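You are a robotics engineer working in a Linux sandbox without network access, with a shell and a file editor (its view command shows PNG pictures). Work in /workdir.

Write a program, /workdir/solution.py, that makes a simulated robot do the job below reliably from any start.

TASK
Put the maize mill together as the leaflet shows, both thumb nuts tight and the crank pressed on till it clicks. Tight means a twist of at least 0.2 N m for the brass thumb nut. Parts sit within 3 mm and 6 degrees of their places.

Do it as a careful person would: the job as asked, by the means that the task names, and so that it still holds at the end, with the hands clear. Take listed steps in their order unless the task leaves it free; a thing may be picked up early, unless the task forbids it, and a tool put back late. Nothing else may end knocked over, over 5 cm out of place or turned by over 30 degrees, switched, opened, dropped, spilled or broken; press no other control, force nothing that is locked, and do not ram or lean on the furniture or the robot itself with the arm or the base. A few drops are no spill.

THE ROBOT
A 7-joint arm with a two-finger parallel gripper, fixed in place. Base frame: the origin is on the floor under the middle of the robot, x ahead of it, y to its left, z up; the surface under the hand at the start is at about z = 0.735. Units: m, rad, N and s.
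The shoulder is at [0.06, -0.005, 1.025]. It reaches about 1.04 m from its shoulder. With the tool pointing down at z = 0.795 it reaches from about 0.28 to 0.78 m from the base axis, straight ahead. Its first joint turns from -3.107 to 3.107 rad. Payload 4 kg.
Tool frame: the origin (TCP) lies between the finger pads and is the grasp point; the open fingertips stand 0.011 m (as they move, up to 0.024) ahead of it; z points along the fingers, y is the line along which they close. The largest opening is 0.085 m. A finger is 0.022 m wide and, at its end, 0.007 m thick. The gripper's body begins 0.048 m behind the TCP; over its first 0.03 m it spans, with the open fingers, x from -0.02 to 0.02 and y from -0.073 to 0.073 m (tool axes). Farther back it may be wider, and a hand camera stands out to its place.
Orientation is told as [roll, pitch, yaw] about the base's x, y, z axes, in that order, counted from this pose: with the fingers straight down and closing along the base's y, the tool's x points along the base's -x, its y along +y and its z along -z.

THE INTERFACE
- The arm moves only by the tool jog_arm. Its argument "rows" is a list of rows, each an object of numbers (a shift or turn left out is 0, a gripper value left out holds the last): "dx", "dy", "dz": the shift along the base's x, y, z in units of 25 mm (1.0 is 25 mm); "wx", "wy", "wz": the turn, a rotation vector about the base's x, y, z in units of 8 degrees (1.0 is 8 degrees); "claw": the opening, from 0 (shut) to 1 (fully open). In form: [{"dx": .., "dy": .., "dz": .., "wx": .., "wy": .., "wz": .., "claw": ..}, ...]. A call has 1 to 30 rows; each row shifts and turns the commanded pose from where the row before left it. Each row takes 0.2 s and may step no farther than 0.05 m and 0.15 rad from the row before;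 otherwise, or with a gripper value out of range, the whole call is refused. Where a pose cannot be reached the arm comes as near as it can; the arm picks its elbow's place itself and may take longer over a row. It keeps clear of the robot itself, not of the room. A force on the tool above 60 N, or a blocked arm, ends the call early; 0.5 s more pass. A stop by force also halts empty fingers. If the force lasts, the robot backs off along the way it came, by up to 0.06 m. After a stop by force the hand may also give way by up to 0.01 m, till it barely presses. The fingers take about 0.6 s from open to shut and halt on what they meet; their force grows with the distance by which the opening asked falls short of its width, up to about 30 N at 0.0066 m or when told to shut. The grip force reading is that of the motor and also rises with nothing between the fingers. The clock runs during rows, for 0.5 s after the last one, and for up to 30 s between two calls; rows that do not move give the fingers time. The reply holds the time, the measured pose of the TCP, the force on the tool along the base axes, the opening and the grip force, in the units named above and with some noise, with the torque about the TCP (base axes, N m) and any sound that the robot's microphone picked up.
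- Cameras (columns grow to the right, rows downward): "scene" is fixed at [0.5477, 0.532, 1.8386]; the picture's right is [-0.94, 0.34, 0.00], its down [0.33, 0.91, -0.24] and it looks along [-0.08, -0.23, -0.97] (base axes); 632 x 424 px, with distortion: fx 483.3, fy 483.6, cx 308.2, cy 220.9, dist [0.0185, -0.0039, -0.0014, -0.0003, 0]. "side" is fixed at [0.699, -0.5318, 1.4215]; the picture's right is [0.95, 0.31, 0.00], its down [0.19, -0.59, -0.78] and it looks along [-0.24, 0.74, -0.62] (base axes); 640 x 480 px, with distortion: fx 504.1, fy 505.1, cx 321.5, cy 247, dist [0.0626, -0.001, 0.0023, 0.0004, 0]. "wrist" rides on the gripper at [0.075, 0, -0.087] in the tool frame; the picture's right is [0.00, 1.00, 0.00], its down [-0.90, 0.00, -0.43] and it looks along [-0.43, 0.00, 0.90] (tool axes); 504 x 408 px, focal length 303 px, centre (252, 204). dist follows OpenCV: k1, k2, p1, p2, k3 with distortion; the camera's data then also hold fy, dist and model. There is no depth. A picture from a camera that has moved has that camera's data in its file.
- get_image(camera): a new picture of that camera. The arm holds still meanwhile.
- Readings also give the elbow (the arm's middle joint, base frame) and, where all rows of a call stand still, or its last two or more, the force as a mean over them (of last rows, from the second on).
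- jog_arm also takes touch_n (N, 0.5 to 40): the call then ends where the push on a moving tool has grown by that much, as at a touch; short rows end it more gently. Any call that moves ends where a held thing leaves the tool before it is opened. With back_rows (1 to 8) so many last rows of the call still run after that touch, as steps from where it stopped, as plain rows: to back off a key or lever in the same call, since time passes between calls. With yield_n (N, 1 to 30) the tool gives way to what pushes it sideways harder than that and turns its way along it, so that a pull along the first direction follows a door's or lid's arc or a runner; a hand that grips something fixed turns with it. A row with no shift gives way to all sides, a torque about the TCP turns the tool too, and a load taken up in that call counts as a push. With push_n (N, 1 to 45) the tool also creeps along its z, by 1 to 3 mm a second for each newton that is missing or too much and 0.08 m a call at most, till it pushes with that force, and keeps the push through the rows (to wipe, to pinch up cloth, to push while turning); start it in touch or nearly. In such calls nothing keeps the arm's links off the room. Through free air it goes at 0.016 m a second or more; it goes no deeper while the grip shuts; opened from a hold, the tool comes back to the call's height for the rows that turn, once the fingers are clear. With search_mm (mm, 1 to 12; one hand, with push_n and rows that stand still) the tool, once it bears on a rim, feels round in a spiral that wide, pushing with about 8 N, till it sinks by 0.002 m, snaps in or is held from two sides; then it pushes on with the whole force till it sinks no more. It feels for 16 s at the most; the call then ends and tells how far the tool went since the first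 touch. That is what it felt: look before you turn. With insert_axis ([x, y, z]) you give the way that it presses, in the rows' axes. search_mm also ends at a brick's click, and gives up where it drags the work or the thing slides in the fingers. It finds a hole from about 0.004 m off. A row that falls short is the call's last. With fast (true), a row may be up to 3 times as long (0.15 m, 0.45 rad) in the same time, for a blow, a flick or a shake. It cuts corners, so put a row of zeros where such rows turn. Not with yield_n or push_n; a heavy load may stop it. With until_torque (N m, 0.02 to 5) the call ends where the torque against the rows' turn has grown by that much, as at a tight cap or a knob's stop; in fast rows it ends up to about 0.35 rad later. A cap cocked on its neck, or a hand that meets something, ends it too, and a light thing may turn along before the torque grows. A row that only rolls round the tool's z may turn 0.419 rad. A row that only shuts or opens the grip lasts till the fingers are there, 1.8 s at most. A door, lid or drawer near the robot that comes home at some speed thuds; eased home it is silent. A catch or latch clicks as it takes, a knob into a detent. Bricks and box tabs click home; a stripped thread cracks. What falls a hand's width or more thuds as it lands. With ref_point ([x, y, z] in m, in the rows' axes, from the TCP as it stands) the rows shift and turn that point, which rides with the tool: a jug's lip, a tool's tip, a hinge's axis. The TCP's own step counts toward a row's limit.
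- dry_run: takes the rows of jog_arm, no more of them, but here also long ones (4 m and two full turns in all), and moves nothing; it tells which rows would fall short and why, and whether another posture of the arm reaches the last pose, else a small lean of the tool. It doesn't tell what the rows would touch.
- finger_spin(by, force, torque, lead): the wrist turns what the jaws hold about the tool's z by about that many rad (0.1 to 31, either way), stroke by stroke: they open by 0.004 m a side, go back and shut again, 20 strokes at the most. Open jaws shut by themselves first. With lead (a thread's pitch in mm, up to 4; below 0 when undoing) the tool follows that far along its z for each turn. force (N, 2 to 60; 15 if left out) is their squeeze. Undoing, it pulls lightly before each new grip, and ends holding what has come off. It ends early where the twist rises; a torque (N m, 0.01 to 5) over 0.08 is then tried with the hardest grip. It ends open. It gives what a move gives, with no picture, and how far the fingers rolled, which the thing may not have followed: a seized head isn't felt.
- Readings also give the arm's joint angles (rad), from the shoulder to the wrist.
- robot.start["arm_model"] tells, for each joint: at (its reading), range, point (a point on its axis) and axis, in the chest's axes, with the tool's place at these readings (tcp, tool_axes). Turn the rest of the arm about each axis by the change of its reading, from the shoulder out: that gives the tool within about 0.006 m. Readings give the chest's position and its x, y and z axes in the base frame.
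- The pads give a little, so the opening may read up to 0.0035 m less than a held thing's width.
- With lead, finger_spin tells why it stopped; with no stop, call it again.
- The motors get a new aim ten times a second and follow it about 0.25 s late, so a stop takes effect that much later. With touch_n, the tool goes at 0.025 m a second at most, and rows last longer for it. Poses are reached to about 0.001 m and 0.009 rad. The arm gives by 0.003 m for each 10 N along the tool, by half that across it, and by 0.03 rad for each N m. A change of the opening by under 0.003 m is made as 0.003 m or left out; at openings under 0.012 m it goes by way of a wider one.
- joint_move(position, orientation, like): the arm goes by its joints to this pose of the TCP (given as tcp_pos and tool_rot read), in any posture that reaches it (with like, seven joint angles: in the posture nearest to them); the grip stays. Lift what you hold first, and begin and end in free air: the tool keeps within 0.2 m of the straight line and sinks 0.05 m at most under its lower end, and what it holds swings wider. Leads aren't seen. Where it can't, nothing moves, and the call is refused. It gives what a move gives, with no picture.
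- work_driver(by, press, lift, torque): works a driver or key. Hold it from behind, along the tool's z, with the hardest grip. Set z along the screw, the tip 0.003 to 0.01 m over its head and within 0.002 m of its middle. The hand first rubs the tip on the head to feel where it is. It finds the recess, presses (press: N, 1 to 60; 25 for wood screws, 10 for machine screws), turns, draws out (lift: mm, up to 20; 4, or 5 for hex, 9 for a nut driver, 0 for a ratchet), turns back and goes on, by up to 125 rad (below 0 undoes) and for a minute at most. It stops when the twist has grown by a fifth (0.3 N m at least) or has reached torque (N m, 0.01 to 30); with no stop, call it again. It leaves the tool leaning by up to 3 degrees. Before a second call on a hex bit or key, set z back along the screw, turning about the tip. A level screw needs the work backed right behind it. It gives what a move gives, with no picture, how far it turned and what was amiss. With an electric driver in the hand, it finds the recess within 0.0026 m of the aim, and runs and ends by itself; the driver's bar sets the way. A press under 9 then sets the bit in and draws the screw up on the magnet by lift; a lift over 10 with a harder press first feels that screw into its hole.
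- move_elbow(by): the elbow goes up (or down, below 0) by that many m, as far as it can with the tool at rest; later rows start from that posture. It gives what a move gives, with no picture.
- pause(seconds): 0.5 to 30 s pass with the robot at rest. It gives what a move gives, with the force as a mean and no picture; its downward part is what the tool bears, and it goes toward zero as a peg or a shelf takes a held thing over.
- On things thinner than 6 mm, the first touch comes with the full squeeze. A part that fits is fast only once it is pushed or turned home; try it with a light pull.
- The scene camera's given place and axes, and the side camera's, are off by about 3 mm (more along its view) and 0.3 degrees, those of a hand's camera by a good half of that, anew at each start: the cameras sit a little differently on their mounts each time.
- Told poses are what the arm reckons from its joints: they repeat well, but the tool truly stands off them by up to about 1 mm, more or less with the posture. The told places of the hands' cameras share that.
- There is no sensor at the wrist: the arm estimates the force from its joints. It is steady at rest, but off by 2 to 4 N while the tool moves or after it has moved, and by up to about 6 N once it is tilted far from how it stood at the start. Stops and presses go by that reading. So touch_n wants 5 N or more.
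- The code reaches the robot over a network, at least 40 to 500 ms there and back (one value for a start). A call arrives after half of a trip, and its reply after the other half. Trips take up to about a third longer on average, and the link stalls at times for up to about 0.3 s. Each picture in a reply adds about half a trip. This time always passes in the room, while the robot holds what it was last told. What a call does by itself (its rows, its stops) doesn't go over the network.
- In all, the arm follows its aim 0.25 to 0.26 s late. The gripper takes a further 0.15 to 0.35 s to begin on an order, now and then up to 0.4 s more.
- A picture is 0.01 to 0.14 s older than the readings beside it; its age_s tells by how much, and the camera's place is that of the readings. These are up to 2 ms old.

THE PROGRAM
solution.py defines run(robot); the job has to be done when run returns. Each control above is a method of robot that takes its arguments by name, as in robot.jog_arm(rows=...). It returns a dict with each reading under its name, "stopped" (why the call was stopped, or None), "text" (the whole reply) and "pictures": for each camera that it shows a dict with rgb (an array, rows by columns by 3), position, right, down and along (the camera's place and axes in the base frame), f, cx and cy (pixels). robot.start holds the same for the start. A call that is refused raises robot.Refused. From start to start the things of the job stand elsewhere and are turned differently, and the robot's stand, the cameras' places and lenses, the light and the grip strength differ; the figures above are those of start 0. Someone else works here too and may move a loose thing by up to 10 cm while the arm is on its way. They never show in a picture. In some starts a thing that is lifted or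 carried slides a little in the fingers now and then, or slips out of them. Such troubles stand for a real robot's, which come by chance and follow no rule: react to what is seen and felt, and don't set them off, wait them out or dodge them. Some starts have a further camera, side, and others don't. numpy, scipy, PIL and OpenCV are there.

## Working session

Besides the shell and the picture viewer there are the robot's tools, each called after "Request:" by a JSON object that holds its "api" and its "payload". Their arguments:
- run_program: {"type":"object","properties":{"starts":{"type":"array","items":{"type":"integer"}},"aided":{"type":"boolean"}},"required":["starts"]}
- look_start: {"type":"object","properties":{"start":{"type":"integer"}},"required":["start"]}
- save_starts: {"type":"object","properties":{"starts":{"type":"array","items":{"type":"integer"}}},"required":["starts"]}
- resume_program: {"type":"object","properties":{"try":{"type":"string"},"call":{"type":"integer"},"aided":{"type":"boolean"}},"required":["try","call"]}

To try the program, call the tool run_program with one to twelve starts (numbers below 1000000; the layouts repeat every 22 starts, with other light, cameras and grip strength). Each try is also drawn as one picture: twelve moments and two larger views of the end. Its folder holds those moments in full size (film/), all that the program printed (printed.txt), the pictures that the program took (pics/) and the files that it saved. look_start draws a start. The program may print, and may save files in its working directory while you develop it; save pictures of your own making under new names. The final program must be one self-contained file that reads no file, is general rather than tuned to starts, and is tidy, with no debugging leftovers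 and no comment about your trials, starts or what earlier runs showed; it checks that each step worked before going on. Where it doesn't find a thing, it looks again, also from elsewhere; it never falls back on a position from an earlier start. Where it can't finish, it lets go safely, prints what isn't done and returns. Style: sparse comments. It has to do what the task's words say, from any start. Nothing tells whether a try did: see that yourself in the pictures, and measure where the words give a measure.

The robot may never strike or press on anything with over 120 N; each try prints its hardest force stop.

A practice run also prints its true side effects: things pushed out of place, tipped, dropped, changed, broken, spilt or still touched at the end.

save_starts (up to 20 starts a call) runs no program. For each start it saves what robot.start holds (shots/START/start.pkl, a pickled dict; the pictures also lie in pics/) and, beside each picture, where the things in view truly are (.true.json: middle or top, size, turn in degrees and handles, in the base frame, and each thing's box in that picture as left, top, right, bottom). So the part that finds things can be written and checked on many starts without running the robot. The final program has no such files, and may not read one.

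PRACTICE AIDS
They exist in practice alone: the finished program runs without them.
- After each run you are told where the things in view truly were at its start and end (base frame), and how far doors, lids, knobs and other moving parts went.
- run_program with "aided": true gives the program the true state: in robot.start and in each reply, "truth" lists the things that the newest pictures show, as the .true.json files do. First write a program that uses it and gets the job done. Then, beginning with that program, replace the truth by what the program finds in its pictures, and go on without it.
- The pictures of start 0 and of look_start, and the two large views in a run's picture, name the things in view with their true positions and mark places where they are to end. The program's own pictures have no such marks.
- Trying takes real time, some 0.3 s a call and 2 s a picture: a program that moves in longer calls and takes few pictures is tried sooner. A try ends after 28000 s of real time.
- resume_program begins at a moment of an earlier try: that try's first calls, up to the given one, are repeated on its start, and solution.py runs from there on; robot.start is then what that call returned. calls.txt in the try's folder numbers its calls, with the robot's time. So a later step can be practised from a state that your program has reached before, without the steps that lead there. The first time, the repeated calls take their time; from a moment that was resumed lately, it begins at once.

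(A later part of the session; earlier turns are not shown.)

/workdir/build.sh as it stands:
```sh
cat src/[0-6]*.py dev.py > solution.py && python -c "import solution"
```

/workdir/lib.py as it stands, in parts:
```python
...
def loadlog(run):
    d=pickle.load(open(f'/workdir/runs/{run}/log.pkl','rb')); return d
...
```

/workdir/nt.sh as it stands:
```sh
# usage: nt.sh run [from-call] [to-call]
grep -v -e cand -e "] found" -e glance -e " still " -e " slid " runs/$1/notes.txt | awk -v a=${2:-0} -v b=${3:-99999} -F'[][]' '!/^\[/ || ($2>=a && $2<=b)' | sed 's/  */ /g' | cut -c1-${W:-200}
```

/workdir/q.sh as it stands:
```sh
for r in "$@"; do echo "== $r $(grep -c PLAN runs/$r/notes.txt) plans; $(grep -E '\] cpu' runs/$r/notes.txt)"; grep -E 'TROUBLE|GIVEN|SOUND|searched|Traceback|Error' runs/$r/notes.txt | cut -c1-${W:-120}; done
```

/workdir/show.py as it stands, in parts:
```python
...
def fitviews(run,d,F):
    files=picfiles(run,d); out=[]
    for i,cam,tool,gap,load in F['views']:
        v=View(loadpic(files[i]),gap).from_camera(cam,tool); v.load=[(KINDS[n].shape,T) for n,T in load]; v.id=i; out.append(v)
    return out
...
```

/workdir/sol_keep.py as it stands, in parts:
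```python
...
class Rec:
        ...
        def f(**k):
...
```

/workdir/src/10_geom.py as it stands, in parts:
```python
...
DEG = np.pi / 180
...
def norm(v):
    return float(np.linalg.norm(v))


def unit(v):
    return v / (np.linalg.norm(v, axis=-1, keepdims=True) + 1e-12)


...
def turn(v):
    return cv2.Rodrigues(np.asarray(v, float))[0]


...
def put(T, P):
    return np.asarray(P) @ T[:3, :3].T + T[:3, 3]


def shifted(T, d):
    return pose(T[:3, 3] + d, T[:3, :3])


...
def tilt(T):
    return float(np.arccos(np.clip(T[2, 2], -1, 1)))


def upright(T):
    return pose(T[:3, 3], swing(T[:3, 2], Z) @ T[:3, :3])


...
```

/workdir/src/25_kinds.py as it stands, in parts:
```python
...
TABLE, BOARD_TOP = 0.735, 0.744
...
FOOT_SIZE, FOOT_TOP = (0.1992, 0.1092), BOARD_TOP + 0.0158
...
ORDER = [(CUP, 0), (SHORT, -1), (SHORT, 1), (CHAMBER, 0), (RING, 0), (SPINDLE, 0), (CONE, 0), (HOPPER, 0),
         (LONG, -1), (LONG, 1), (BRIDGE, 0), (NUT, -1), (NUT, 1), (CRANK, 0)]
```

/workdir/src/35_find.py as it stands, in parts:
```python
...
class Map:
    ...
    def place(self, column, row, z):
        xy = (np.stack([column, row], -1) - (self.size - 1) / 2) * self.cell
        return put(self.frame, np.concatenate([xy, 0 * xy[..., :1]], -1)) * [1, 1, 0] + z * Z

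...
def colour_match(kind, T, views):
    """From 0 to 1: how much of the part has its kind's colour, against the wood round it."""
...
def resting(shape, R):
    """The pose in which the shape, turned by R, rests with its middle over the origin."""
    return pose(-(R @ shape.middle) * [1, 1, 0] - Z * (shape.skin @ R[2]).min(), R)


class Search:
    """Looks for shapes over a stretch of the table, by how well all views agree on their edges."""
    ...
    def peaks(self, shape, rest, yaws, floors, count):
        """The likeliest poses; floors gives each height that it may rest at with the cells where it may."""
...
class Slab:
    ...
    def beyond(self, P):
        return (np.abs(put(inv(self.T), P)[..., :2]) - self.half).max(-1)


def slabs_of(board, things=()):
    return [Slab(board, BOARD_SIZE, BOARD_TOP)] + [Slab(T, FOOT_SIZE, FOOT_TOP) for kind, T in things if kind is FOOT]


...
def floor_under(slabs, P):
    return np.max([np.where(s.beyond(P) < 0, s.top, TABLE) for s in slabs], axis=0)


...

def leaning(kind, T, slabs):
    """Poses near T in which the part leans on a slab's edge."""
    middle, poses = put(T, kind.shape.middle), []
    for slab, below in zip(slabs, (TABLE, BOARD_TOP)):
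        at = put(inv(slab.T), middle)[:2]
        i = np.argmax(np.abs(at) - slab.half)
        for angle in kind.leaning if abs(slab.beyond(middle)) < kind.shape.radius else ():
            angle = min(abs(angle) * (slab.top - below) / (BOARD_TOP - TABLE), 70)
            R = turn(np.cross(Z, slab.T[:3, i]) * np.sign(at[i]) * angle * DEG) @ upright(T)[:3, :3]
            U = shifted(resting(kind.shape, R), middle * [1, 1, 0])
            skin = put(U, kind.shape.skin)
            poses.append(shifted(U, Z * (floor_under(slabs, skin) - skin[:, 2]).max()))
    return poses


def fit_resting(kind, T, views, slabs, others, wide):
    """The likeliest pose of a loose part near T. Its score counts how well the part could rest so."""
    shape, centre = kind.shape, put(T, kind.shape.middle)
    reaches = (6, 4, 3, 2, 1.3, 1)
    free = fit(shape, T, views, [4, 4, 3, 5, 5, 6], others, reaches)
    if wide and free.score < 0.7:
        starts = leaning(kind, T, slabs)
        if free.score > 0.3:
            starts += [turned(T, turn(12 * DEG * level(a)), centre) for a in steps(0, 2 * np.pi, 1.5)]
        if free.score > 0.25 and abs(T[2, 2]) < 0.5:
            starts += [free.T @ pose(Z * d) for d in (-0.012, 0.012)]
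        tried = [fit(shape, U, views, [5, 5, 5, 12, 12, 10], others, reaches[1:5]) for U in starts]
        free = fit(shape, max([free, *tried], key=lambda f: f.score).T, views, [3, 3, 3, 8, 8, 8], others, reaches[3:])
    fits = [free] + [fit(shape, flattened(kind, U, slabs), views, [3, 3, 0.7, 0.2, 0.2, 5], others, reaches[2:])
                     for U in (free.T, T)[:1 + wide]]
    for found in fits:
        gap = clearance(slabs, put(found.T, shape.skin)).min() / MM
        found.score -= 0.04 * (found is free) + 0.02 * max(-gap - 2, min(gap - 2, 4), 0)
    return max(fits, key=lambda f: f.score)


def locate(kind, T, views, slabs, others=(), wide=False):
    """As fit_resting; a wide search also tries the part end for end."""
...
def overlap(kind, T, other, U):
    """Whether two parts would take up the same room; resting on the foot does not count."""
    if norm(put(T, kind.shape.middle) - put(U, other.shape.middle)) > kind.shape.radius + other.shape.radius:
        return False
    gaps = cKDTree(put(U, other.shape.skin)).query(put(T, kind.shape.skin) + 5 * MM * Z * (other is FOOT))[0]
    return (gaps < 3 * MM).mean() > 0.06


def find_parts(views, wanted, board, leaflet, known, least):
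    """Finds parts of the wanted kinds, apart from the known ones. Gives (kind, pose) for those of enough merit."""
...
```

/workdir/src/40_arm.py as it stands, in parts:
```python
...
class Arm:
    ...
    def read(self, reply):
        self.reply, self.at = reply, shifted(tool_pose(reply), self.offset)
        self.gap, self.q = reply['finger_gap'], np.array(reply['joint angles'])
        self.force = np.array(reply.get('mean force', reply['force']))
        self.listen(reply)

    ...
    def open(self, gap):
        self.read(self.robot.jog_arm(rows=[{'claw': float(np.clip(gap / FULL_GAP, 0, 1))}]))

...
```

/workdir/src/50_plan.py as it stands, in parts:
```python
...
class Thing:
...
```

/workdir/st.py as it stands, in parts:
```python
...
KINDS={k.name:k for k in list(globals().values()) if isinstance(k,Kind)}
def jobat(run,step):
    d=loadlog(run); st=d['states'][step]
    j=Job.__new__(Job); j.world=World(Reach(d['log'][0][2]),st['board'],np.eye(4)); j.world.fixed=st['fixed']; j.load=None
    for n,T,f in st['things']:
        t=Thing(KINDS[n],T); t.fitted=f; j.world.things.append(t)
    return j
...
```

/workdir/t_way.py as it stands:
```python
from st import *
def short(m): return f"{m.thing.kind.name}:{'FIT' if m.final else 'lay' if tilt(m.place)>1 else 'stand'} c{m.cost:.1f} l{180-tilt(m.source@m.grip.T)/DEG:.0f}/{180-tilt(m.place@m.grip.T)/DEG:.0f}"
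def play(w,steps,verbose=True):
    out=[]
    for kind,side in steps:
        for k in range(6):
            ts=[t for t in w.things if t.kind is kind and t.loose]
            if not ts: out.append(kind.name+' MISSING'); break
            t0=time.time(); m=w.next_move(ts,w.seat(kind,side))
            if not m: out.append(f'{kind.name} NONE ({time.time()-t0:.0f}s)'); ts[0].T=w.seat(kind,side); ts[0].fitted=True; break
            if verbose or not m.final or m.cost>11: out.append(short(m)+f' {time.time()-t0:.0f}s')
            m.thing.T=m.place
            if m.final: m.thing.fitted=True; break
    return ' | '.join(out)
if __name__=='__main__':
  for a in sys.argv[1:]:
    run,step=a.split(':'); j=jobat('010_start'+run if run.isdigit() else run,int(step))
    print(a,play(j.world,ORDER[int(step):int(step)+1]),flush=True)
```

```bash
cd /workdir && sh build.sh && cat near.py t_lost.py && W=150 sh q.sh 020_start143 020_start151 && grep -E "PRELUDE|STRESS|DROP" runs/020_start143/notes.txt runs/020_start151/notes.txt | head -30; cat src/25_kinds.py
```

```text
# usage: near.py run:fromcall:x,y,z ... : crops round a point from the pictures after a call
from lib import *
from show import picfiles
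ims=[]
for a in sys.argv[1:]:
    run,c,p=a.split(':'); run='014_start'+run if run.isdigit() else run; d=loadlog(run); files=picfiles(run,d); P=np.array(eval(p))
    vs=[(i,View(loadpic(files[i]))) for i in sorted(files) if int(c)<i<int(c)+48]
    vs=[(i,v) for i,v in vs if v.within(v.project(P),70) and v.project(P)[1]<300]
    for i,v in [vs[int(k)] for k in np.linspace(0,len(vs)-1,4)]:
        u=v.project(P); h=.11*v.f[0]/norm(v.eye-P); s=190/h
        im=cv2.warpAffine((255*(v.rgb/255)**.7).astype('uint8'),np.array([[s,0,(h-u[0])*s],[0,s,(h-u[1])*s]]),(380,380),flags=cv2.INTER_CUBIC)
        cv2.putText(im,f'{run[-3:]} p{i}',(3,15),0,.5,(0,255,255),1); ims.append(im)
sheet(ims,'v/a.png',4)
# usage: t_lost.py run:step:kind:call ... : redo the search for a lost part in the views of the stock fit at a call, then plan
from st import *
from show import fitviews
from t_way import play
import lib
def nt(*a):
    if a[0]=='found' or (a[0].strip()=='cand' and a[5]>.3): print(*[f'{x:.2f}' if isinstance(x,float) else x.round(3) if isinstance(x,np.ndarray) else x for x in a])
lib.note=nt
for arg in sys.argv[1:]:
    run,step,kind,call=arg.split(':'); run='014_start'+run if run.isdigit() else run; step=int(step); kind=KINDS[kind]
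    d=loadlog(run); j=jobat(run,step); w=j.world
    F=[f for f in d['fits'] if f['label']=='stock' and f['views'][-1][0]>=int(call)][0]; vs=fitviews(run,d,F); print('--',arg,F['views'][-1][0],len(vs))
    lost=min([t for t in w.things if t.kind is kind and t.loose],key=lambda t:-min([norm(t.T[:3,3]-T[:3,3]) for k,T in F['others']+[(F['kind'],F['T0'])] if k==kind.name] or [1])); w.things.remove(lost)
    t0=time.time(); got=find_parts(vs,[kind],w.board,d['states'][step]['leaflet'],[(t.kind,t.T) for t in w.things],.4); print('time',round(time.time()-t0))
    if got:
        w.things=[t for t in w.things if t.kind is not kind or t.fitted]+[Thing(*got[0])]; print(play(w,ORDER[step:step+1]),flush=True)
== 020_start143 6 plans; [786] cpu 262.72
[330] TROUBLE the spindle slipped out of the fingers
[380] TROUBLE no spindle is to be seen
[428] TROUBLE no spindle is to be seen
[476] TROUBLE no spindle is to be seen
[524] TROUBLE no spindle is to be seen
[577] TROUBLE no spindle is to be seen
[630] TROUBLE no spindle is to be seen
[678] TROUBLE no spindle is to be seen
[726] TROUBLE no spindle is to be seen
[784] TROUBLE no spindle is to be seen
[784] GIVEN UP no spindle is to be seen
== 020_start151 7 plans; [798] cpu 295.12
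[178] TROUBLE the short pillar slipped out of the fingers
[235] TROUBLE the arm fell short
[353] TROUBLE no short pillar is to be seen
[400] TROUBLE no short pillar is to be seen
[448] TROUBLE no short pillar is to be seen
[496] TROUBLE no short pillar is to be seen
[544] TROUBLE no short pillar is to be seen
[598] TROUBLE the short pillar is not where it was
[652] TROUBLE the short pillar is not where it was
[700] TROUBLE no short pillar is to be seen
[748] TROUBLE no short pillar is to be seen
[796] TROUBLE no short pillar is to be seen
[796] GIVEN UP no short pillar is to be seen
runs/020_start143/notes.txt:[24] PRELUDE hopper 0 [0.44 0.29 0.77]
runs/020_start143/notes.txt:[48] PRELUDE hopper 1 [0.43 0.31 0.8 ]
runs/020_start143/notes.txt:[74] PRELUDE chamber 0 None
runs/020_start143/notes.txt:[330] DROP at row 10 [0.5479, 0.3925, 1.0134]
runs/020_start151/notes.txt:[24] PRELUDE ring 0 [0.54 0.3  0.77]
runs/020_start151/notes.txt:[49] PRELUDE ring 1 None
runs/020_start151/notes.txt:[49] PRELUDE hopper 0 [0.22 0.49 0.77]
runs/020_start151/notes.txt:[75] PRELUDE hopper 1 None
runs/020_start151/notes.txt:[178] DROP at row 8 [0.4111, 0.3315, 1.0169]


# ---------------------------------------------------------------- the parts

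TABLE, BOARD_TOP = 0.735, 0.744
ROD_X, ROD_TOP = 75, 197
BOARD = Shape([Block(-430, 430, -170, 170, -9, 0)], step=10)
BOARD_SIZE = np.ptp(BOARD.skin, axis=0)[:2]
FOOT_SIZE, FOOT_TOP = (0.1992, 0.1092), BOARD_TOP + 0.0158
LEAFLET_WIDTH, LEAFLET_HEIGHT, LEAFLET_LEAN = 0.42, 0.3, 30 * DEG


class Grip:
    """The tool's pose in a part's frame, the width between the pads there, and a cost."""

    def __init__(self, T, width, cost):
        self.T, self.width, self.cost = T, width, cost
        self.opening = max(width + 10 * MM, 20 * MM)

    def spun(self, angle, about=0 * X):
        return Grip(turned(self.T, turn(Z * angle), about), self.width, self.cost)


def crossing(radius, z0, z1, x, at, lean, depth):
    """A grip on a round stretch, if it touches enough: the fingers cross its axis at a height and go on by depth.

    With a lean above 0 the camera is on the hand's lower side.
    """
    R = turn(-lean * DEG * Y) @ DOWN
    axis = np.outer(steps(z0, z1, 0.5) - at, R[2])
    touch = ((np.abs(axis[:, 0]) < 11) & (np.abs(axis[:, 2] - depth + 19) < 19)).sum() / 2
    p = np.array([x, 0, at]) * MM - R[:, 2] * (tip_reach(2 * radius * MM) - depth * MM)
    return [Grip(pose(p, R), 2 * radius * MM, 25 / touch)] if touch > 5 else []


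def across(radius, z0, z1, lows, leans, depths=(12,), x=0):
    """Grips for a standing part, with the fingertips ending at a height in lows."""
    return [grip for low, lean, depth in itertools.product(lows, leans, depths) for grip in crossing(
        radius, z0, z1, x, low + depth * np.cos(lean * DEG) + 11 * abs(np.sin(lean * DEG)), lean, depth)]


def beside(radius, z0, z1, heights, past, leans, x=0):
    """Grips for a lying part, with the fingertips ending so far past its axis, or less far at a cost."""
    return [Grip(grip.T, grip.width, grip.cost + 0.7 * (past - end))
            for at, lean, end in itertools.product(heights, leans, {past, 5}) for grip in crossing(
                radius, z0, z1, x, at, lean, (end - 11 * abs(np.cos(lean * DEG))) / abs(np.sin(lean * DEG)))]


def either_way(least, most):
    return sorted({side * lean for lean in range(least, most + 1, 15) for side in (-1, 1)})


def pinch(radius, height, flare, width, depth=17):
    """Grips on a flaring wall at its rim."""
    grips = []
    for flip, lean in itertools.product((0, np.pi), either_way(0, 30)):
        R = turn(-flare * DEG * X) @ DOWN @ turn(flip * Z) @ turn(lean * DEG * Y)
        p = np.array([0, radius, height]) * MM - R[:, 2] * (tip_reach(width * MM) - depth * MM)
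        grips.append(Grip(pose(p, R), width * MM, 1 + abs(lean) / 10))
    return grips


def all_round(grips, x=0):
    return [g.spun(a, X * x * MM) for g in grips for a in np.arange(0, 360, 15) * DEG]


def arms(root, half_width, thickness):
    return [s for side in (-1, 1) for s in (
        Block(side * root, side * (ROD_X - 5.8), -half_width, half_width, 0, thickness),
        tube(5.5, 12.85, 0, thickness, side * ROD_X))]


class Kind:
    """A sort of part.

    period: the turn about its axis after which it looks the same (0: it is round).
    seat, mouth: the heights over the board of its underside when in place, and when it first meets its guide.
    grips: to fit it with; spare: further ones, only to move it to a better place with.
    looks: its colour, and how much of it shows that colour (standing, then lying if that differs).
    lying, leaning: the tilts at which it lies on its side, and leans on the board's edge.
    flips: either end may be up. overturns: it can come to rest upside down, which is wrong.
    upturned: the grips for it then, unless the spare ones serve.
    faint: how much less its outline scores, as it mirrors the wood.
    """

    def __init__(self, name, shape, period, seat=0, mouth=0, grips=(), spare=(), looks=None, lying=(), leaning=(),
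                 flips=False, overturns=False, upturned=(), faint=0.0):
        self.name, self.shape, self.period, self.faint = name, shape, period, faint
        self.seat, self.mouth, self.on_rod = seat * MM, mouth * MM, mouth == ROD_TOP
        self.colour, *self.coloured = looks
        self.lying, self.leaning, self.flips, self.overturns = lying, leaning, flips, overturns
        self.flip = pose(Z * shape.skin[:, 2].max(), turn(X * np.pi))
        self.grips = grips
        self.spare = [*spare, *(Grip(self.flip @ g.T, g.width, g.cost) for g in upturned or spare if overturns)]


def pillar(name, height, seat, lows, leans):
    body = Lathe([(5.05, 0), (9.8, 0), (10.9, 0.7), (10.9, height - 0.7), (9.8, height), (5.05, height)])
    return Kind(name, Shape([body]), 0, seat, ROD_TOP, across(10.9, 0, height, lows, leans),
                across(10.9, 0, height, (height - 36, height - 22), either_way(0, 45))
                + beside(10.9, 0, height, (height / 2, height - 16), 8.4, either_way(30, 90)),
                looks=('pale', 0.1, 0.5), lying=(90,), flips=True)


FOOT = Kind('foot', Shape([Block(-99.6, 99.6, -54.6, 54.6, 0, 15.8), tube(35.3, 39, 15.7, 20.6)] + [
    Lathe([(0, 5), (4.6, 5), (4.6, 180.4), (3.9, 180.4), (3.9, 195.5), (3.1, ROD_TOP), (0, ROD_TOP)], x)
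    for x in (-ROD_X, ROD_X)]), np.pi, looks=('green', 0.7))
CUP = Kind('cup', Shape([Lathe([(0, 0), (30.85, 0), (39.8, 48), (40.8, 48), (40.8, 51), (37.45, 51), (28.95, 4),
                                (0, 4)])]), 0, 16.5, 21, pinch(38.3, 51, 10.5, 5),
           pinch(38.3, 51, 10.5, 5, 10) + beside(35.5, 10, 40, (18,), 7, either_way(75, 105)),
           looks=('pale', 0.5), lying=(78.3,), leaning=(15,), overturns=True, upturned=across(34.5, 28, 51, (28,), either_way(45, 60)))
SHORT = pillar('short pillar', 62.3, 16.5, (26, 34), (46, 52))
CHAMBER = Kind('chamber', Shape(
    arms(26.5, 10.7, 9.6) + [Block(s * 7, s * 22, -3.1, 3.1, 0, 8.3) for s in (-1, 1)] + [
        Lathe([(21.1, 0), (29.95, 0), (29.95, 28), (25.7, 28), (25.7, 8.35), (21.1, 8.35)]), tube(5.3, 9.7, 0, 10.2)],
    [Block(-6.4, 6.4, s * 22, s * 32, 20, 40) for s in (-1, 1)]), np.pi, 79, ROD_TOP,
    all_round(across(30, 0, 28, (3,), either_way(0, 30))),
    all_round(across(30, 0, 28, (6, 13), either_way(0, 45)) + beside(30, 10, 28, (24, 32), 10, either_way(45, 90))),
    looks=('green', 0.6), lying=(90,), leaning=(12, -12), overturns=True)
LUGS = Shape([Block(-4.6, 4.6, s * 21, s * 29.3, 9.8, 17) for s in (-1, 1)], step=1)
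RING = Kind('ring', Shape([Lathe([(16.7, 0), (23.5, 0), (23.5, 29.8), (19.45, 29.8)])] + LUGS.solids), np.pi, 89, 107,
            all_round(across(23.5, 0, 30, (20.5,), (0, -8, 8), (4,))),
            all_round(across(23.5, 0, 30, (3, 10), either_way(0, 45)) + beside(23.5, 0, 30, (15, 28), 10, either_way(45, 90))),
            looks=('dark', 0.5), lying=(90, -90), leaning=(15, -15), overturns=True)
SPINDLE = Kind('spindle', Shape([Lathe([(0, 0), (4.85, 0), (4.85, 10.3), (9.3, 10.3), (9.3, 13.8), (4.85, 13.8),
                                        (4.85, 136), (3.9, 138), (0, 138)])]), 0, 79, 89,
               across(5, 14, 138, (90,), either_way(0, 30)) + beside(5, 14, 138, (75,), 5, (35, 45, 55)),
               beside(5, 14, 138, (65,), 5, either_way(45, 135)), looks=('pale', 0.05, 0.3), lying=(92,), faint=0.07)
HOLDER = Kind('holder', Shape([Block(-16, 16, -16, 16, 0, 10)]), np.pi / 2, looks=('dark', 0.1))
STAND = Kind('spindle in its holder', Shape(SPINDLE.shape.solids + HOLDER.shape.solids), np.pi / 2, looks=('dark', 0.05))
CONE = Kind('cone', Shape([Lathe([(5.3, 0), (14.95, 0), (11.1, 23.6), (9, 23.6), (9, 49.5), (5.3, 49.5)])]), 0, 93, 217,
            across(10.5, 25, 50, (28, 31), (35, 42, 48)),
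            across(10.5, 25, 50, (26,), either_way(0, 45)) + beside(10.5, 25, 50, (33, 38), 7.5, either_way(30, 120)),
            looks=('dark', 0.5), lying=(97,))
HOPPER = Kind('hopper', Shape([Lathe([(25.1, 0), (28.8, 0), (28.8, 18.7), (52.1, 56.1), (51.9, 56.5), (49.2, 56.5),
                                      (25.1, 18.7)])]), 0, 107, 119, pinch(50.2, 56.5, 32.2, 5),
              beside(28.8, 0, 18.7, (3, 7), 8, either_way(75, 105)),
              looks=('pale', 0.3), lying=(67.4,), leaning=(10,),
              overturns=True, upturned=across(28.8, 38, 56.5, (37,), either_way(45, 60), (8, 12)))
LONG = pillar('long pillar', 82.3, 89, (46, 56), (*either_way(0, 30), 46))
BRIDGE = Kind('bridge', Shape(arms(6.4, 8.7, 9.9) + [tube(5.5, 13.6, 0, 22)]), np.pi, 171, 217,
              all_round(across(13.2, 0, 22, (3,), either_way(0, 30))),
              all_round(across(13.2, 0, 22, (6, 12), either_way(0, 45)) + beside(13.2, 0, 22, (18, 23), 10, either_way(30, 105))),
              looks=('green', 0.6), lying=(90, -90), overturns=True)
NUT = Kind('nut', Shape([Lathe([(4.2, 0), (9, 0), (9, 2.7), (13.6, 2.7), (13.6, 14.1), (4.2, 14.1)])]), 0, 181, ROD_TOP,
           across(13.6, 2.7, 14, (2.5,), (0,)),
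           across(13.6, 2.7, 14, (2.5, 5), either_way(0, 45), (2, 4, 8)) + beside(13.6, 2.7, 14, (8,), 10, either_way(45, 90)),
           looks=('brass', 0.4), lying=(90,), leaning=(25, 50), overturns=True)
KNOB_X = 81.8
CRANK = Kind('crank', Shape([
    Lathe([(5.8, 0), (12.6, 0), (12.6, 17.7), (0, 17.7), (0, 14), (5.8, 14)]), Block(8, 88.9, -6.2, 6.2, 0.2, 7.8),
    Lathe([(0, 7.8), (8.5, 7.8), (11.4, 13), (11.4, 37.6), (8, 41.8), (0, 41.8)], KNOB_X)], crease=0.03), 2 * np.pi, 203, 217,
    all_round(across(12.8, 0, 17.7, (2,), either_way(0, 15))),
    all_round(across(11.4, 13, 37.6, (12,), either_way(0, 45), x=KNOB_X)
              + beside(11.4, 13, 37.6, (22, 28), 8.9, either_way(30, 120), KNOB_X), KNOB_X)
    + all_round(across(12.8, 0, 17.7, (2,), either_way(30, 45)) + beside(12.8, 0, 17.7, (20,), 10, either_way(60, 105))),
    looks=('green', 0.4), lying=(90.5, -90.5))

# The leaflet's order, each with the side of the mill that it goes to.
ORDER = [(CUP, 0), (SHORT, -1), (SHORT, 1), (CHAMBER, 0), (RING, 0), (SPINDLE, 0), (CONE, 0), (HOPPER, 0),
         (LONG, -1), (LONG, 1), (BRIDGE, 0), (NUT, -1), (NUT, 1), (CRANK, 0)]
```

```bash
cd /workdir && python near.py 020_start143:332:0.542,0.429,0.766 020_start151:236:0.491,0.432,0.767; W=170 sh nt.sh 020_start151 178 360 | grep -v -e stock -e settled | head -40
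```

```text
[178] DROP at row 8 [0.4111, 0.3315, 1.0169]
[178] halted test drop [1.8 1.3 0.3] [-0.24 0.5 -0.75 1.78 -0.58 0.89 -1.41] [ 13.29 36.35 -10.74]
[178] TROUBLE the short pillar slipped out of the fingers
[229] PLAN short pillar -1 True 7.86 lean 46.02 from [0.14 0.43 0.77] 0.03 to [0.35 0.3 0.76] 0.00
[231] halted reach [ 1. 1.2 -1.6] [ 1.52 0.75 -0.77 2.37 1.49 1.29 0.17] [2.95 2.08 3.68]
[231] UNWIND [ 1.52 0.75 -0.77 2.37 1.49 1.29 0.17] [2.06 0.58 0. 2.38 1.44 0.8 0.25]
[232] halted reach [ 0.8 1.9 -2.1] [ 1.52 0.74 -0.77 2.37 1.49 1.29 0.18] [ -0.3 0.2 -294.07]
[234] joint_move {'position': [0.12046744619031491, 0.4103252443684077, 1.1440000000000001], 'like': [1.4212720552694051, -0.16475053939763884, 0.0, 1.8708040654827363, -
[235] halted reach [ 0.7 1.4 -2.3] [ 1.5 0.07 -0.37 2.26 0.98 0.71 0.12] [ 4.05 21.08 125.87]
[235] TROUBLE the arm fell short
[282] PLAN short pillar -1 False 4.11 lean 0.03 from [0.14 0.43 0.77] 0.03 to [0.3 0.44 0.74] 0.00
[288] #122 measure short pillar 0.69 [0.77 0.67] 266 moved [-0.07 0.69 0.16 -0.04 -0.01 -0.02]
[293] #123 measure short pillar 0.70 [0.77 0.65 0.74] 382 moved [-0.07 0.16 0.23 0.03 0.01 -0.1 ]
[297] gripped short pillar 21.80 21.80 39.00 [-0.75 -0.03 -0.44]
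[299] #126 hold short pillar 0.51 [0.56] 106 moved [-0.02 -0.02 -0.11 -0.02 -0. 0. ]
[302] #129 hold short pillar 0.67 [0.73] 106 moved [ 0.01 0.08 -0.01 -0.04 -0.02 0. ]
[304] #132 hold short pillar 0.65 [0.71] 106 moved [ 0.01 0.02 -0.01 -0.02 -0.01 0. ]
[307] halted stopped in row 10: the force on the tool changed b [-0.5 0.4 -0.6] [ 0.98 0.72 -0.15 1.65 0.13 0.78 -0.14] [ 2.99 -1.17 6.08]
[307] sink -6.00 False -0.21 [-0.5 0.4 -0.6] [ 0.03 0.05 -0.03] 21.80
[309] PLAN short pillar -1 True 7.02 lean 46.00 from [0.3 0.44 0.78] 0.00 to [0.35 0.3 0.76] 0.00
[314] #133 measure short pillar 0.79 [0.82 0.83] 248 moved [-0.84 0.12 0.21 0.03 -0.02 0. ]
[319] #134 measure short pillar 0.81 [0.82 0.82 0.85] 360 moved [-0.01 -0.07 -0.04 0. 0.01 0.01]
[322] gripped short pillar 21.80 21.80 39.20 [-0.18 0.32 -1.47]
[324] #137 hold short pillar 0.76 [0.85] 85 moved [ 0.08 -0.13 -0.05 0.02 0.02 -0.1 ]
[330] #138 mill foot 0.77 [0.77 0.79] 794 moved [-0.19 -0.51 0.28 0.03 0.01 -0.09]
[332] #141 hold short pillar 0.78 [0.79 0.83 0.8 ] 258 moved [ 0.19 -0.06 0.17 0. 0.02 0.05]
[334] #144 hold short pillar 0.76 [0.79 0.81] 172 moved [-0.02 0.03 0.02 -0.01 0.01 0.06]
[334] #145 mill foot 0.77 [0.77 0.78 0.77 0.76] 1587 moved [-0.03 -0.27 0.04 0. -0. 0.01]
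[339] sink 177.00 True 177.10 [ 2.1 0.6 -2.3] [0.23 0.06 0.08] 21.80
[341] sink 21.50 True 21.01 [ 1.6 1.2 -0.9] [0.03 0.05 0.1 ] 21.80
[342] halted stopped in row 9: the force on the tool changed by [ 1.7 0.9 -0.4] [-0.15 0.79 -0.52 2.23 -1.29 0.45 -0.39] [-0.49 0.2 6.5 ]
[342] sink 8.50 False 16.22 [ 1.7 0.9 -0.4] [0.16 0.02 0.08] 21.80
[352] #146 mill foot 0.67 [0.6 0.74 0.68] 2288 moved [-0.06 0.4 -0.4 0.06 0.01 -0.02]
[352] #147 seat short pillar 0.74 [0.78 0.75 0.77] 286 moved [-0.78 0.3 -0.65 -0.41 0.17 0. ]
[352] SEATED short pillar 0.74 [-0.22 0.81 -0.65] [-0.1 0.43 0. ]
[353] STEP 2 clock 740.40 cpu 193.90
[353] TROUBLE no short pillar is to be seen
```

View /workdir/v/a.png

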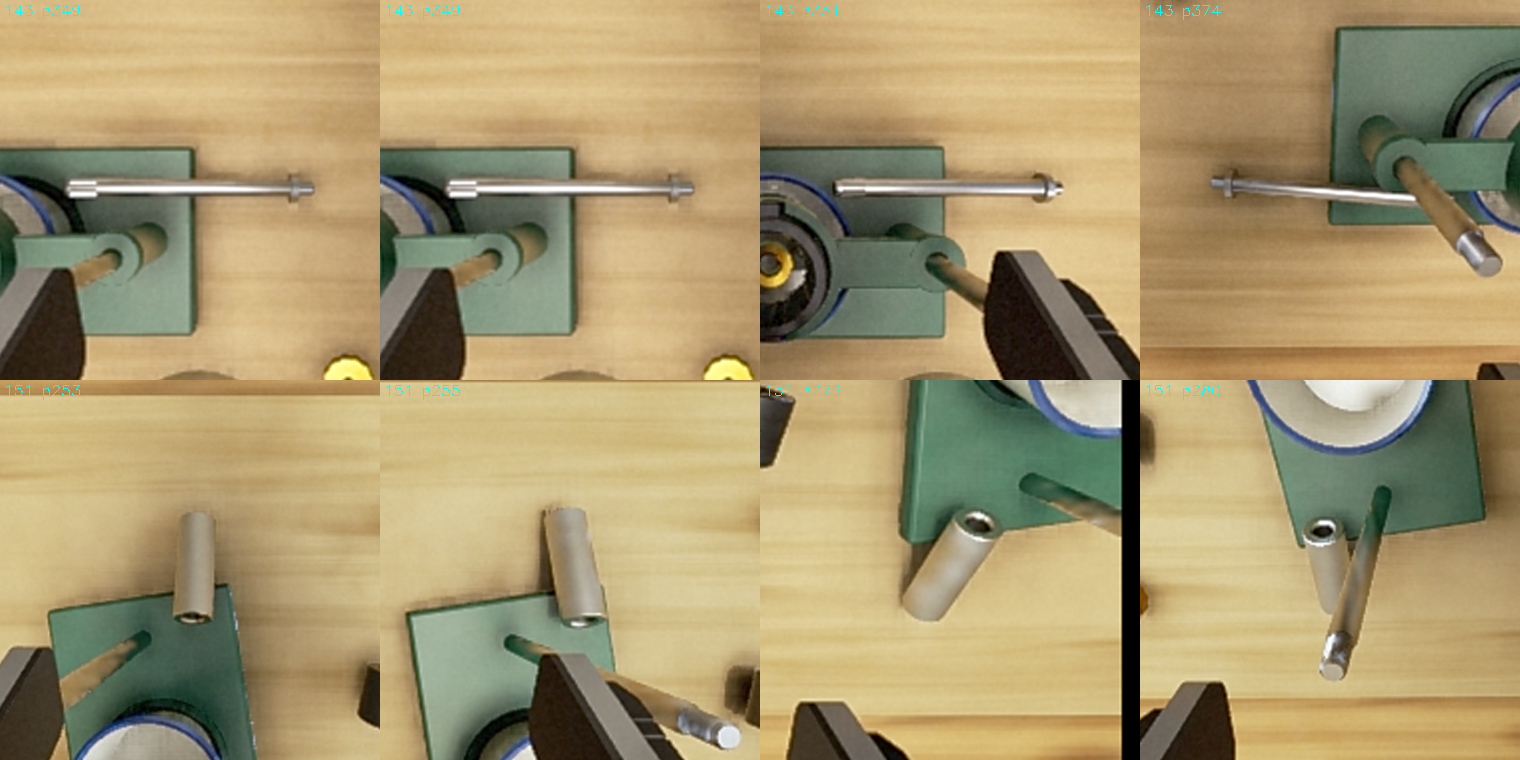

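```bash
cd /workdir && python - <<'E'
p='src/35_find.py'; s=open(p).read()
old=s[s.index("def leaning(kind"):s.index("def fit_resting(")]
new='''def lowered(kind, R, middle, slabs):
    """The pose in which the part, turned by R, comes down on what is under it."""
    T = shifted(resting(kind.shape, R), middle * [1, 1, 0])
    skin = put(T, kind.shape.skin)
    return shifted(T, Z * (floor_under(slabs, skin) - skin[:, 2]).max())


def leaning(kind, T, slabs):
    """Poses near T in which the part leans on a slab's edge."""
    middle, poses = put(T, kind.shape.middle), []
    for slab, below in zip(slabs, (TABLE, BOARD_TOP)):
        if abs(slab.beyond(middle)) > kind.shape.radius:
            continue
        at = put(inv(slab.T), middle)[:2]
        i = np.argmax(np.abs(at) - slab.half)
        for angle in kind.leaning:
            angle = min(abs(angle) * (slab.top - below) / (BOARD_TOP - TABLE), 70)
            R = turn(np.cross(Z, slab.T[:3, i]) * np.sign(at[i]) * angle * DEG) @ upright(T)[:3, :3]
            poses.append(lowered(kind, R, middle, slabs))
        if abs(T[2, 2]) < 0.5:
            pitched = [lowered(kind, turn(unit(np.cross(Z, T[:3, 2])) * a * DEG) @ T[:3, :3], middle, slabs)
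                       for a in range(-30, 31, 2)]
            poses += [min(half, key=lambda U: put(U, kind.shape.middle)[2]) for half in (pitched[:12], pitched[-12:])]
    return poses


'''
s=s.replace(old,new); open(p,'w').write(s)
E
sh build.sh; grep -n STEP runs/020_start143/notes.txt runs/020_start151/notes.txt; timeout 550 python t_lost.py 020_start143:5:spindle:370 "020_start151:2:short pillar:395"
```

```text
runs/020_start143/notes.txt:188:[98] STEP 0 clock 237.90 cpu 93.24
runs/020_start143/notes.txt:214:[141] STEP 1 clock 300.90 cpu 96.16
runs/020_start143/notes.txt:240:[183] STEP 2 clock 373.50 cpu 99.42
runs/020_start143/notes.txt:266:[227] STEP 3 clock 460.50 cpu 101.73
runs/020_start143/notes.txt:296:[275] STEP 4 clock 541.60 cpu 108.92
runs/020_start143/notes.txt:325:[315] STEP 5 clock 603.50 cpu 113.44
runs/020_start151/notes.txt:243:[125] STEP 0 clock 303.60 cpu 157.30
runs/020_start151/notes.txt:269:[162] STEP 1 clock 356.70 cpu 160.43
runs/020_start151/notes.txt:411:[353] STEP 2 clock 740.40 cpu 193.90
-- 020_start143:5:spindle:370 380 20
time 9
-- 020_start151:2:short pillar:395 400 20Traceback (most recent call last):
  File "/workdir/t_lost.py", line 13, in <module>
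    lost=min([t for t in w.things if t.kind is kind and t.loose],key=lambda t:-min([norm(t.T[:3,3]-T[:3,3]) for k,T in F['others']+[(F['kind'],F['T0'])] if k==kind.name] or [1])); w.things.remove(lost)
ValueError: min() iterable argument is empty
```

```bash
cd /workdir && cat > t_lost2.py <<'E'
# usage: t_lost2.py run:step:kind:call:x,y,z
from st import *
from show import fitviews
from t_way import play
import lib
for arg in sys.argv[1:]:
    run,step,kind,call,p=arg.split(':'); step=int(step); kind=KINDS[kind]; P=np.array(eval(p))*1000
    def nt(*a):
        if a[0]=='found' or (a[0].strip()=='cand' and (a[5]>.3 or norm(a[6]-P)<70)): print(*[f'{x:.2f}' if isinstance(x,float) else x.round(3) if isinstance(x,np.ndarray) else x for x in a])
    lib.note=nt
    d=loadlog(run); j=jobat(run,step); w=j.world
    F=[f for f in d['fits'] if f['label']=='stock' and f['views'][-1][0]>=int(call)][0]; vs=fitviews(run,d,F); print('--',arg,F['views'][-1][0],len(vs))
    w.things=[t for t in w.things if t.kind is not kind or t.fitted]
    t0=time.time(); got=find_parts(vs,[kind],w.board,d['states'][step]['leaflet'],[(t.kind,t.T) for t in w.things],.4); print('time',round(time.time()-t0))
    if got:
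        w.things+=[Thing(*got[0])]; print(play(w,ORDER[step:step+1]),flush=True)
E
timeout 550 python t_lost2.py 020_start143:5:spindle:370:.542,.429,.766 "020_start151:2:short pillar:395:.491,.432,.767"
```

```text
-- 020_start143:5:spindle:370:.542,.429,.766 380 20
     cand spindle 0 -0.04 0.20 0.16 [540.992 417.453 821.184] 3.51
     cand spindle 0 -0.04 0.25 0.21 [529.068 426.643 828.734] 0.12
     cand spindle 0 -0.04 0.27 0.22 [544.218 436.912 829.093] 0.09
time 9
-- 020_start151:2:short pillar:395:.491,.432,.767 400 20
     cand short pillar 90 -0.00 0.41 0.31 [607.87  609.748 745.476] 90.00
time 7
```

```bash
cd /workdir && cat > t_dbg.py <<'E'
from st import *
from show import fitviews
import lib
np.set_printoptions(precision=3,suppress=True)
for arg in sys.argv[1:]:
    run,step,kind,call,p=arg.split(':'); step=int(step); kind=KINDS[kind]; P=np.array(eval(p))
    d=loadlog(run); j=jobat(run,step); w=j.world
    F=[f for f in d['fits'] if f['label']=='stock' and f['views'][-1][0]>=int(call)][0]; vs=fitviews(run,d,F)
    w.things=[t for t in w.things if t.kind is not kind or t.fitted]
    known=[(t.kind,t.T) for t in w.things]; slabs=slabs_of(w.board,known); others=[(k.shape,U) for k,U in known]
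    S=Search(vs,slabs[1].T,0.17,0.12,False)
    cells = S.grid.place(*np.meshgrid(*(np.arange(n) for n in S.grid.size)), TABLE)
    ok=(slabs[1].beyond(cells)<0.03)
    for dt,fl in [(0,FOOT_TOP),(0,BOARD_TOP),(-10,BOARD_TOP),(10,BOARD_TOP),(-20,BOARD_TOP),(20,BOARD_TOP)]:
        rest=resting(kind.shape,turn((kind.lying[0]+dt)*DEG*X))
        pk=S.peaks(kind.shape,rest,np.arange(0,2*np.pi,min(0.009/kind.shape.radius,.5)),[(fl,ok)],12)
        print(dt,fl,'top',round(pk[0][0],2))
        for n,(a,T) in enumerate(pk):
            m=put(T,kind.shape.middle)
            if norm(m-P)<.03:
                f=locate(kind,T,vs,slabs,others,True)
                print('   ',n,round(a,2),m,'col',round(colour_match(kind,T,vs),2),[k.name for k,U in known if overlap(kind,T,k,U)],'->',round(f.score,2),put(f.T,kind.shape.middle),round(tilt(f.T)/DEG),'col',round(colour_match(kind,f.T,vs),2),[k.name for k,U in known if overlap(kind,f.T,k,U)])
E
timeout 550 python t_dbg.py 020_start143:5:spindle:370:.542,.429,.766 "020_start151:2:short pillar:395:.491,.432,.767"
```

```text
0 0.7598 top 0.41
    1 0.41 [0.547 0.428 0.767] col 1 [] -> 0.45 [0.535 0.438 0.766] 92 col 1 []
    4 0.36 [0.526 0.448 0.767] col 1 [] -> 0.5 [0.534 0.437 0.765] 97 col 1 []
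0 0.744 top 0.4
    0 0.4 [0.544 0.429 0.751] col 1 ['foot'] -> 0.5 [0.543 0.428 0.765] 77 col 1 []
-10 0.744 top 0.35
    1 0.34 [0.555 0.42  0.761] col 1 [] -> 0.5 [0.536 0.435 0.766] 92 col 1 []
    5 0.3 [0.531 0.441 0.761] col 1 ['foot'] -> 0.5 [0.543 0.428 0.765] 77 col 1 []
10 0.744 top 0.35
    0 0.35 [0.538 0.439 0.762] col 1 [] -> 0.51 [0.543 0.428 0.765] 77 col 1 []
    1 0.33 [0.555 0.418 0.762] col 1 ['foot'] -> 0.49 [0.536 0.436 0.766] 92 col 1 []
-20 0.744 top 0.33
    0 0.33 [0.545 0.428 0.771] col 1 [] -> 0.5 [0.543 0.428 0.765] 76 col 1 []
    5 0.25 [0.526 0.448 0.771] col 1 ['foot'] -> 0.48 [0.518 0.454 0.767] 92 col 1 ['cup']
20 0.744 top 0.28
    0 0.28 [0.537 0.435 0.773] col 1 [] -> 0.5 [0.536 0.435 0.766] 92 col 1 []
    1 0.24 [0.561 0.412 0.773] col 1 ['foot'] -> 0.43 [0.543 0.428 0.762] 85 col 1 []
0 0.7598 top 0.26
    6 0.23 [0.492 0.434 0.771] col 0.72 [] -> 0.59 [0.491 0.431 0.767] 66 col 0.76 []
0 0.744 top 0.35
    5 0.26 [0.492 0.434 0.755] col 0.63 ['foot'] -> 0.59 [0.491 0.431 0.767] 114 col 0.74 []
-10 0.744 top 0.37
    4 0.27 [0.493 0.432 0.76 ] col 0.69 ['foot'] -> 0.59 [0.491 0.431 0.767] 66 col 0.73 []
10 0.744 top 0.35
    1 0.29 [0.493 0.432 0.76 ] col 0.69 ['foot'] -> 0.59 [0.491 0.431 0.767] 114 col 0.74 []
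-20 0.744 top 0.38
    1 0.29 [0.492 0.431 0.765] col 0.73 [] -> 0.59 [0.491 0.431 0.767] 66 col 0.75 []
20 0.744 top 0.35
    0 0.35 [0.492 0.431 0.765] col 0.74 [] -> 0.59 [0.491 0.431 0.767] 114 col 0.73 []
```

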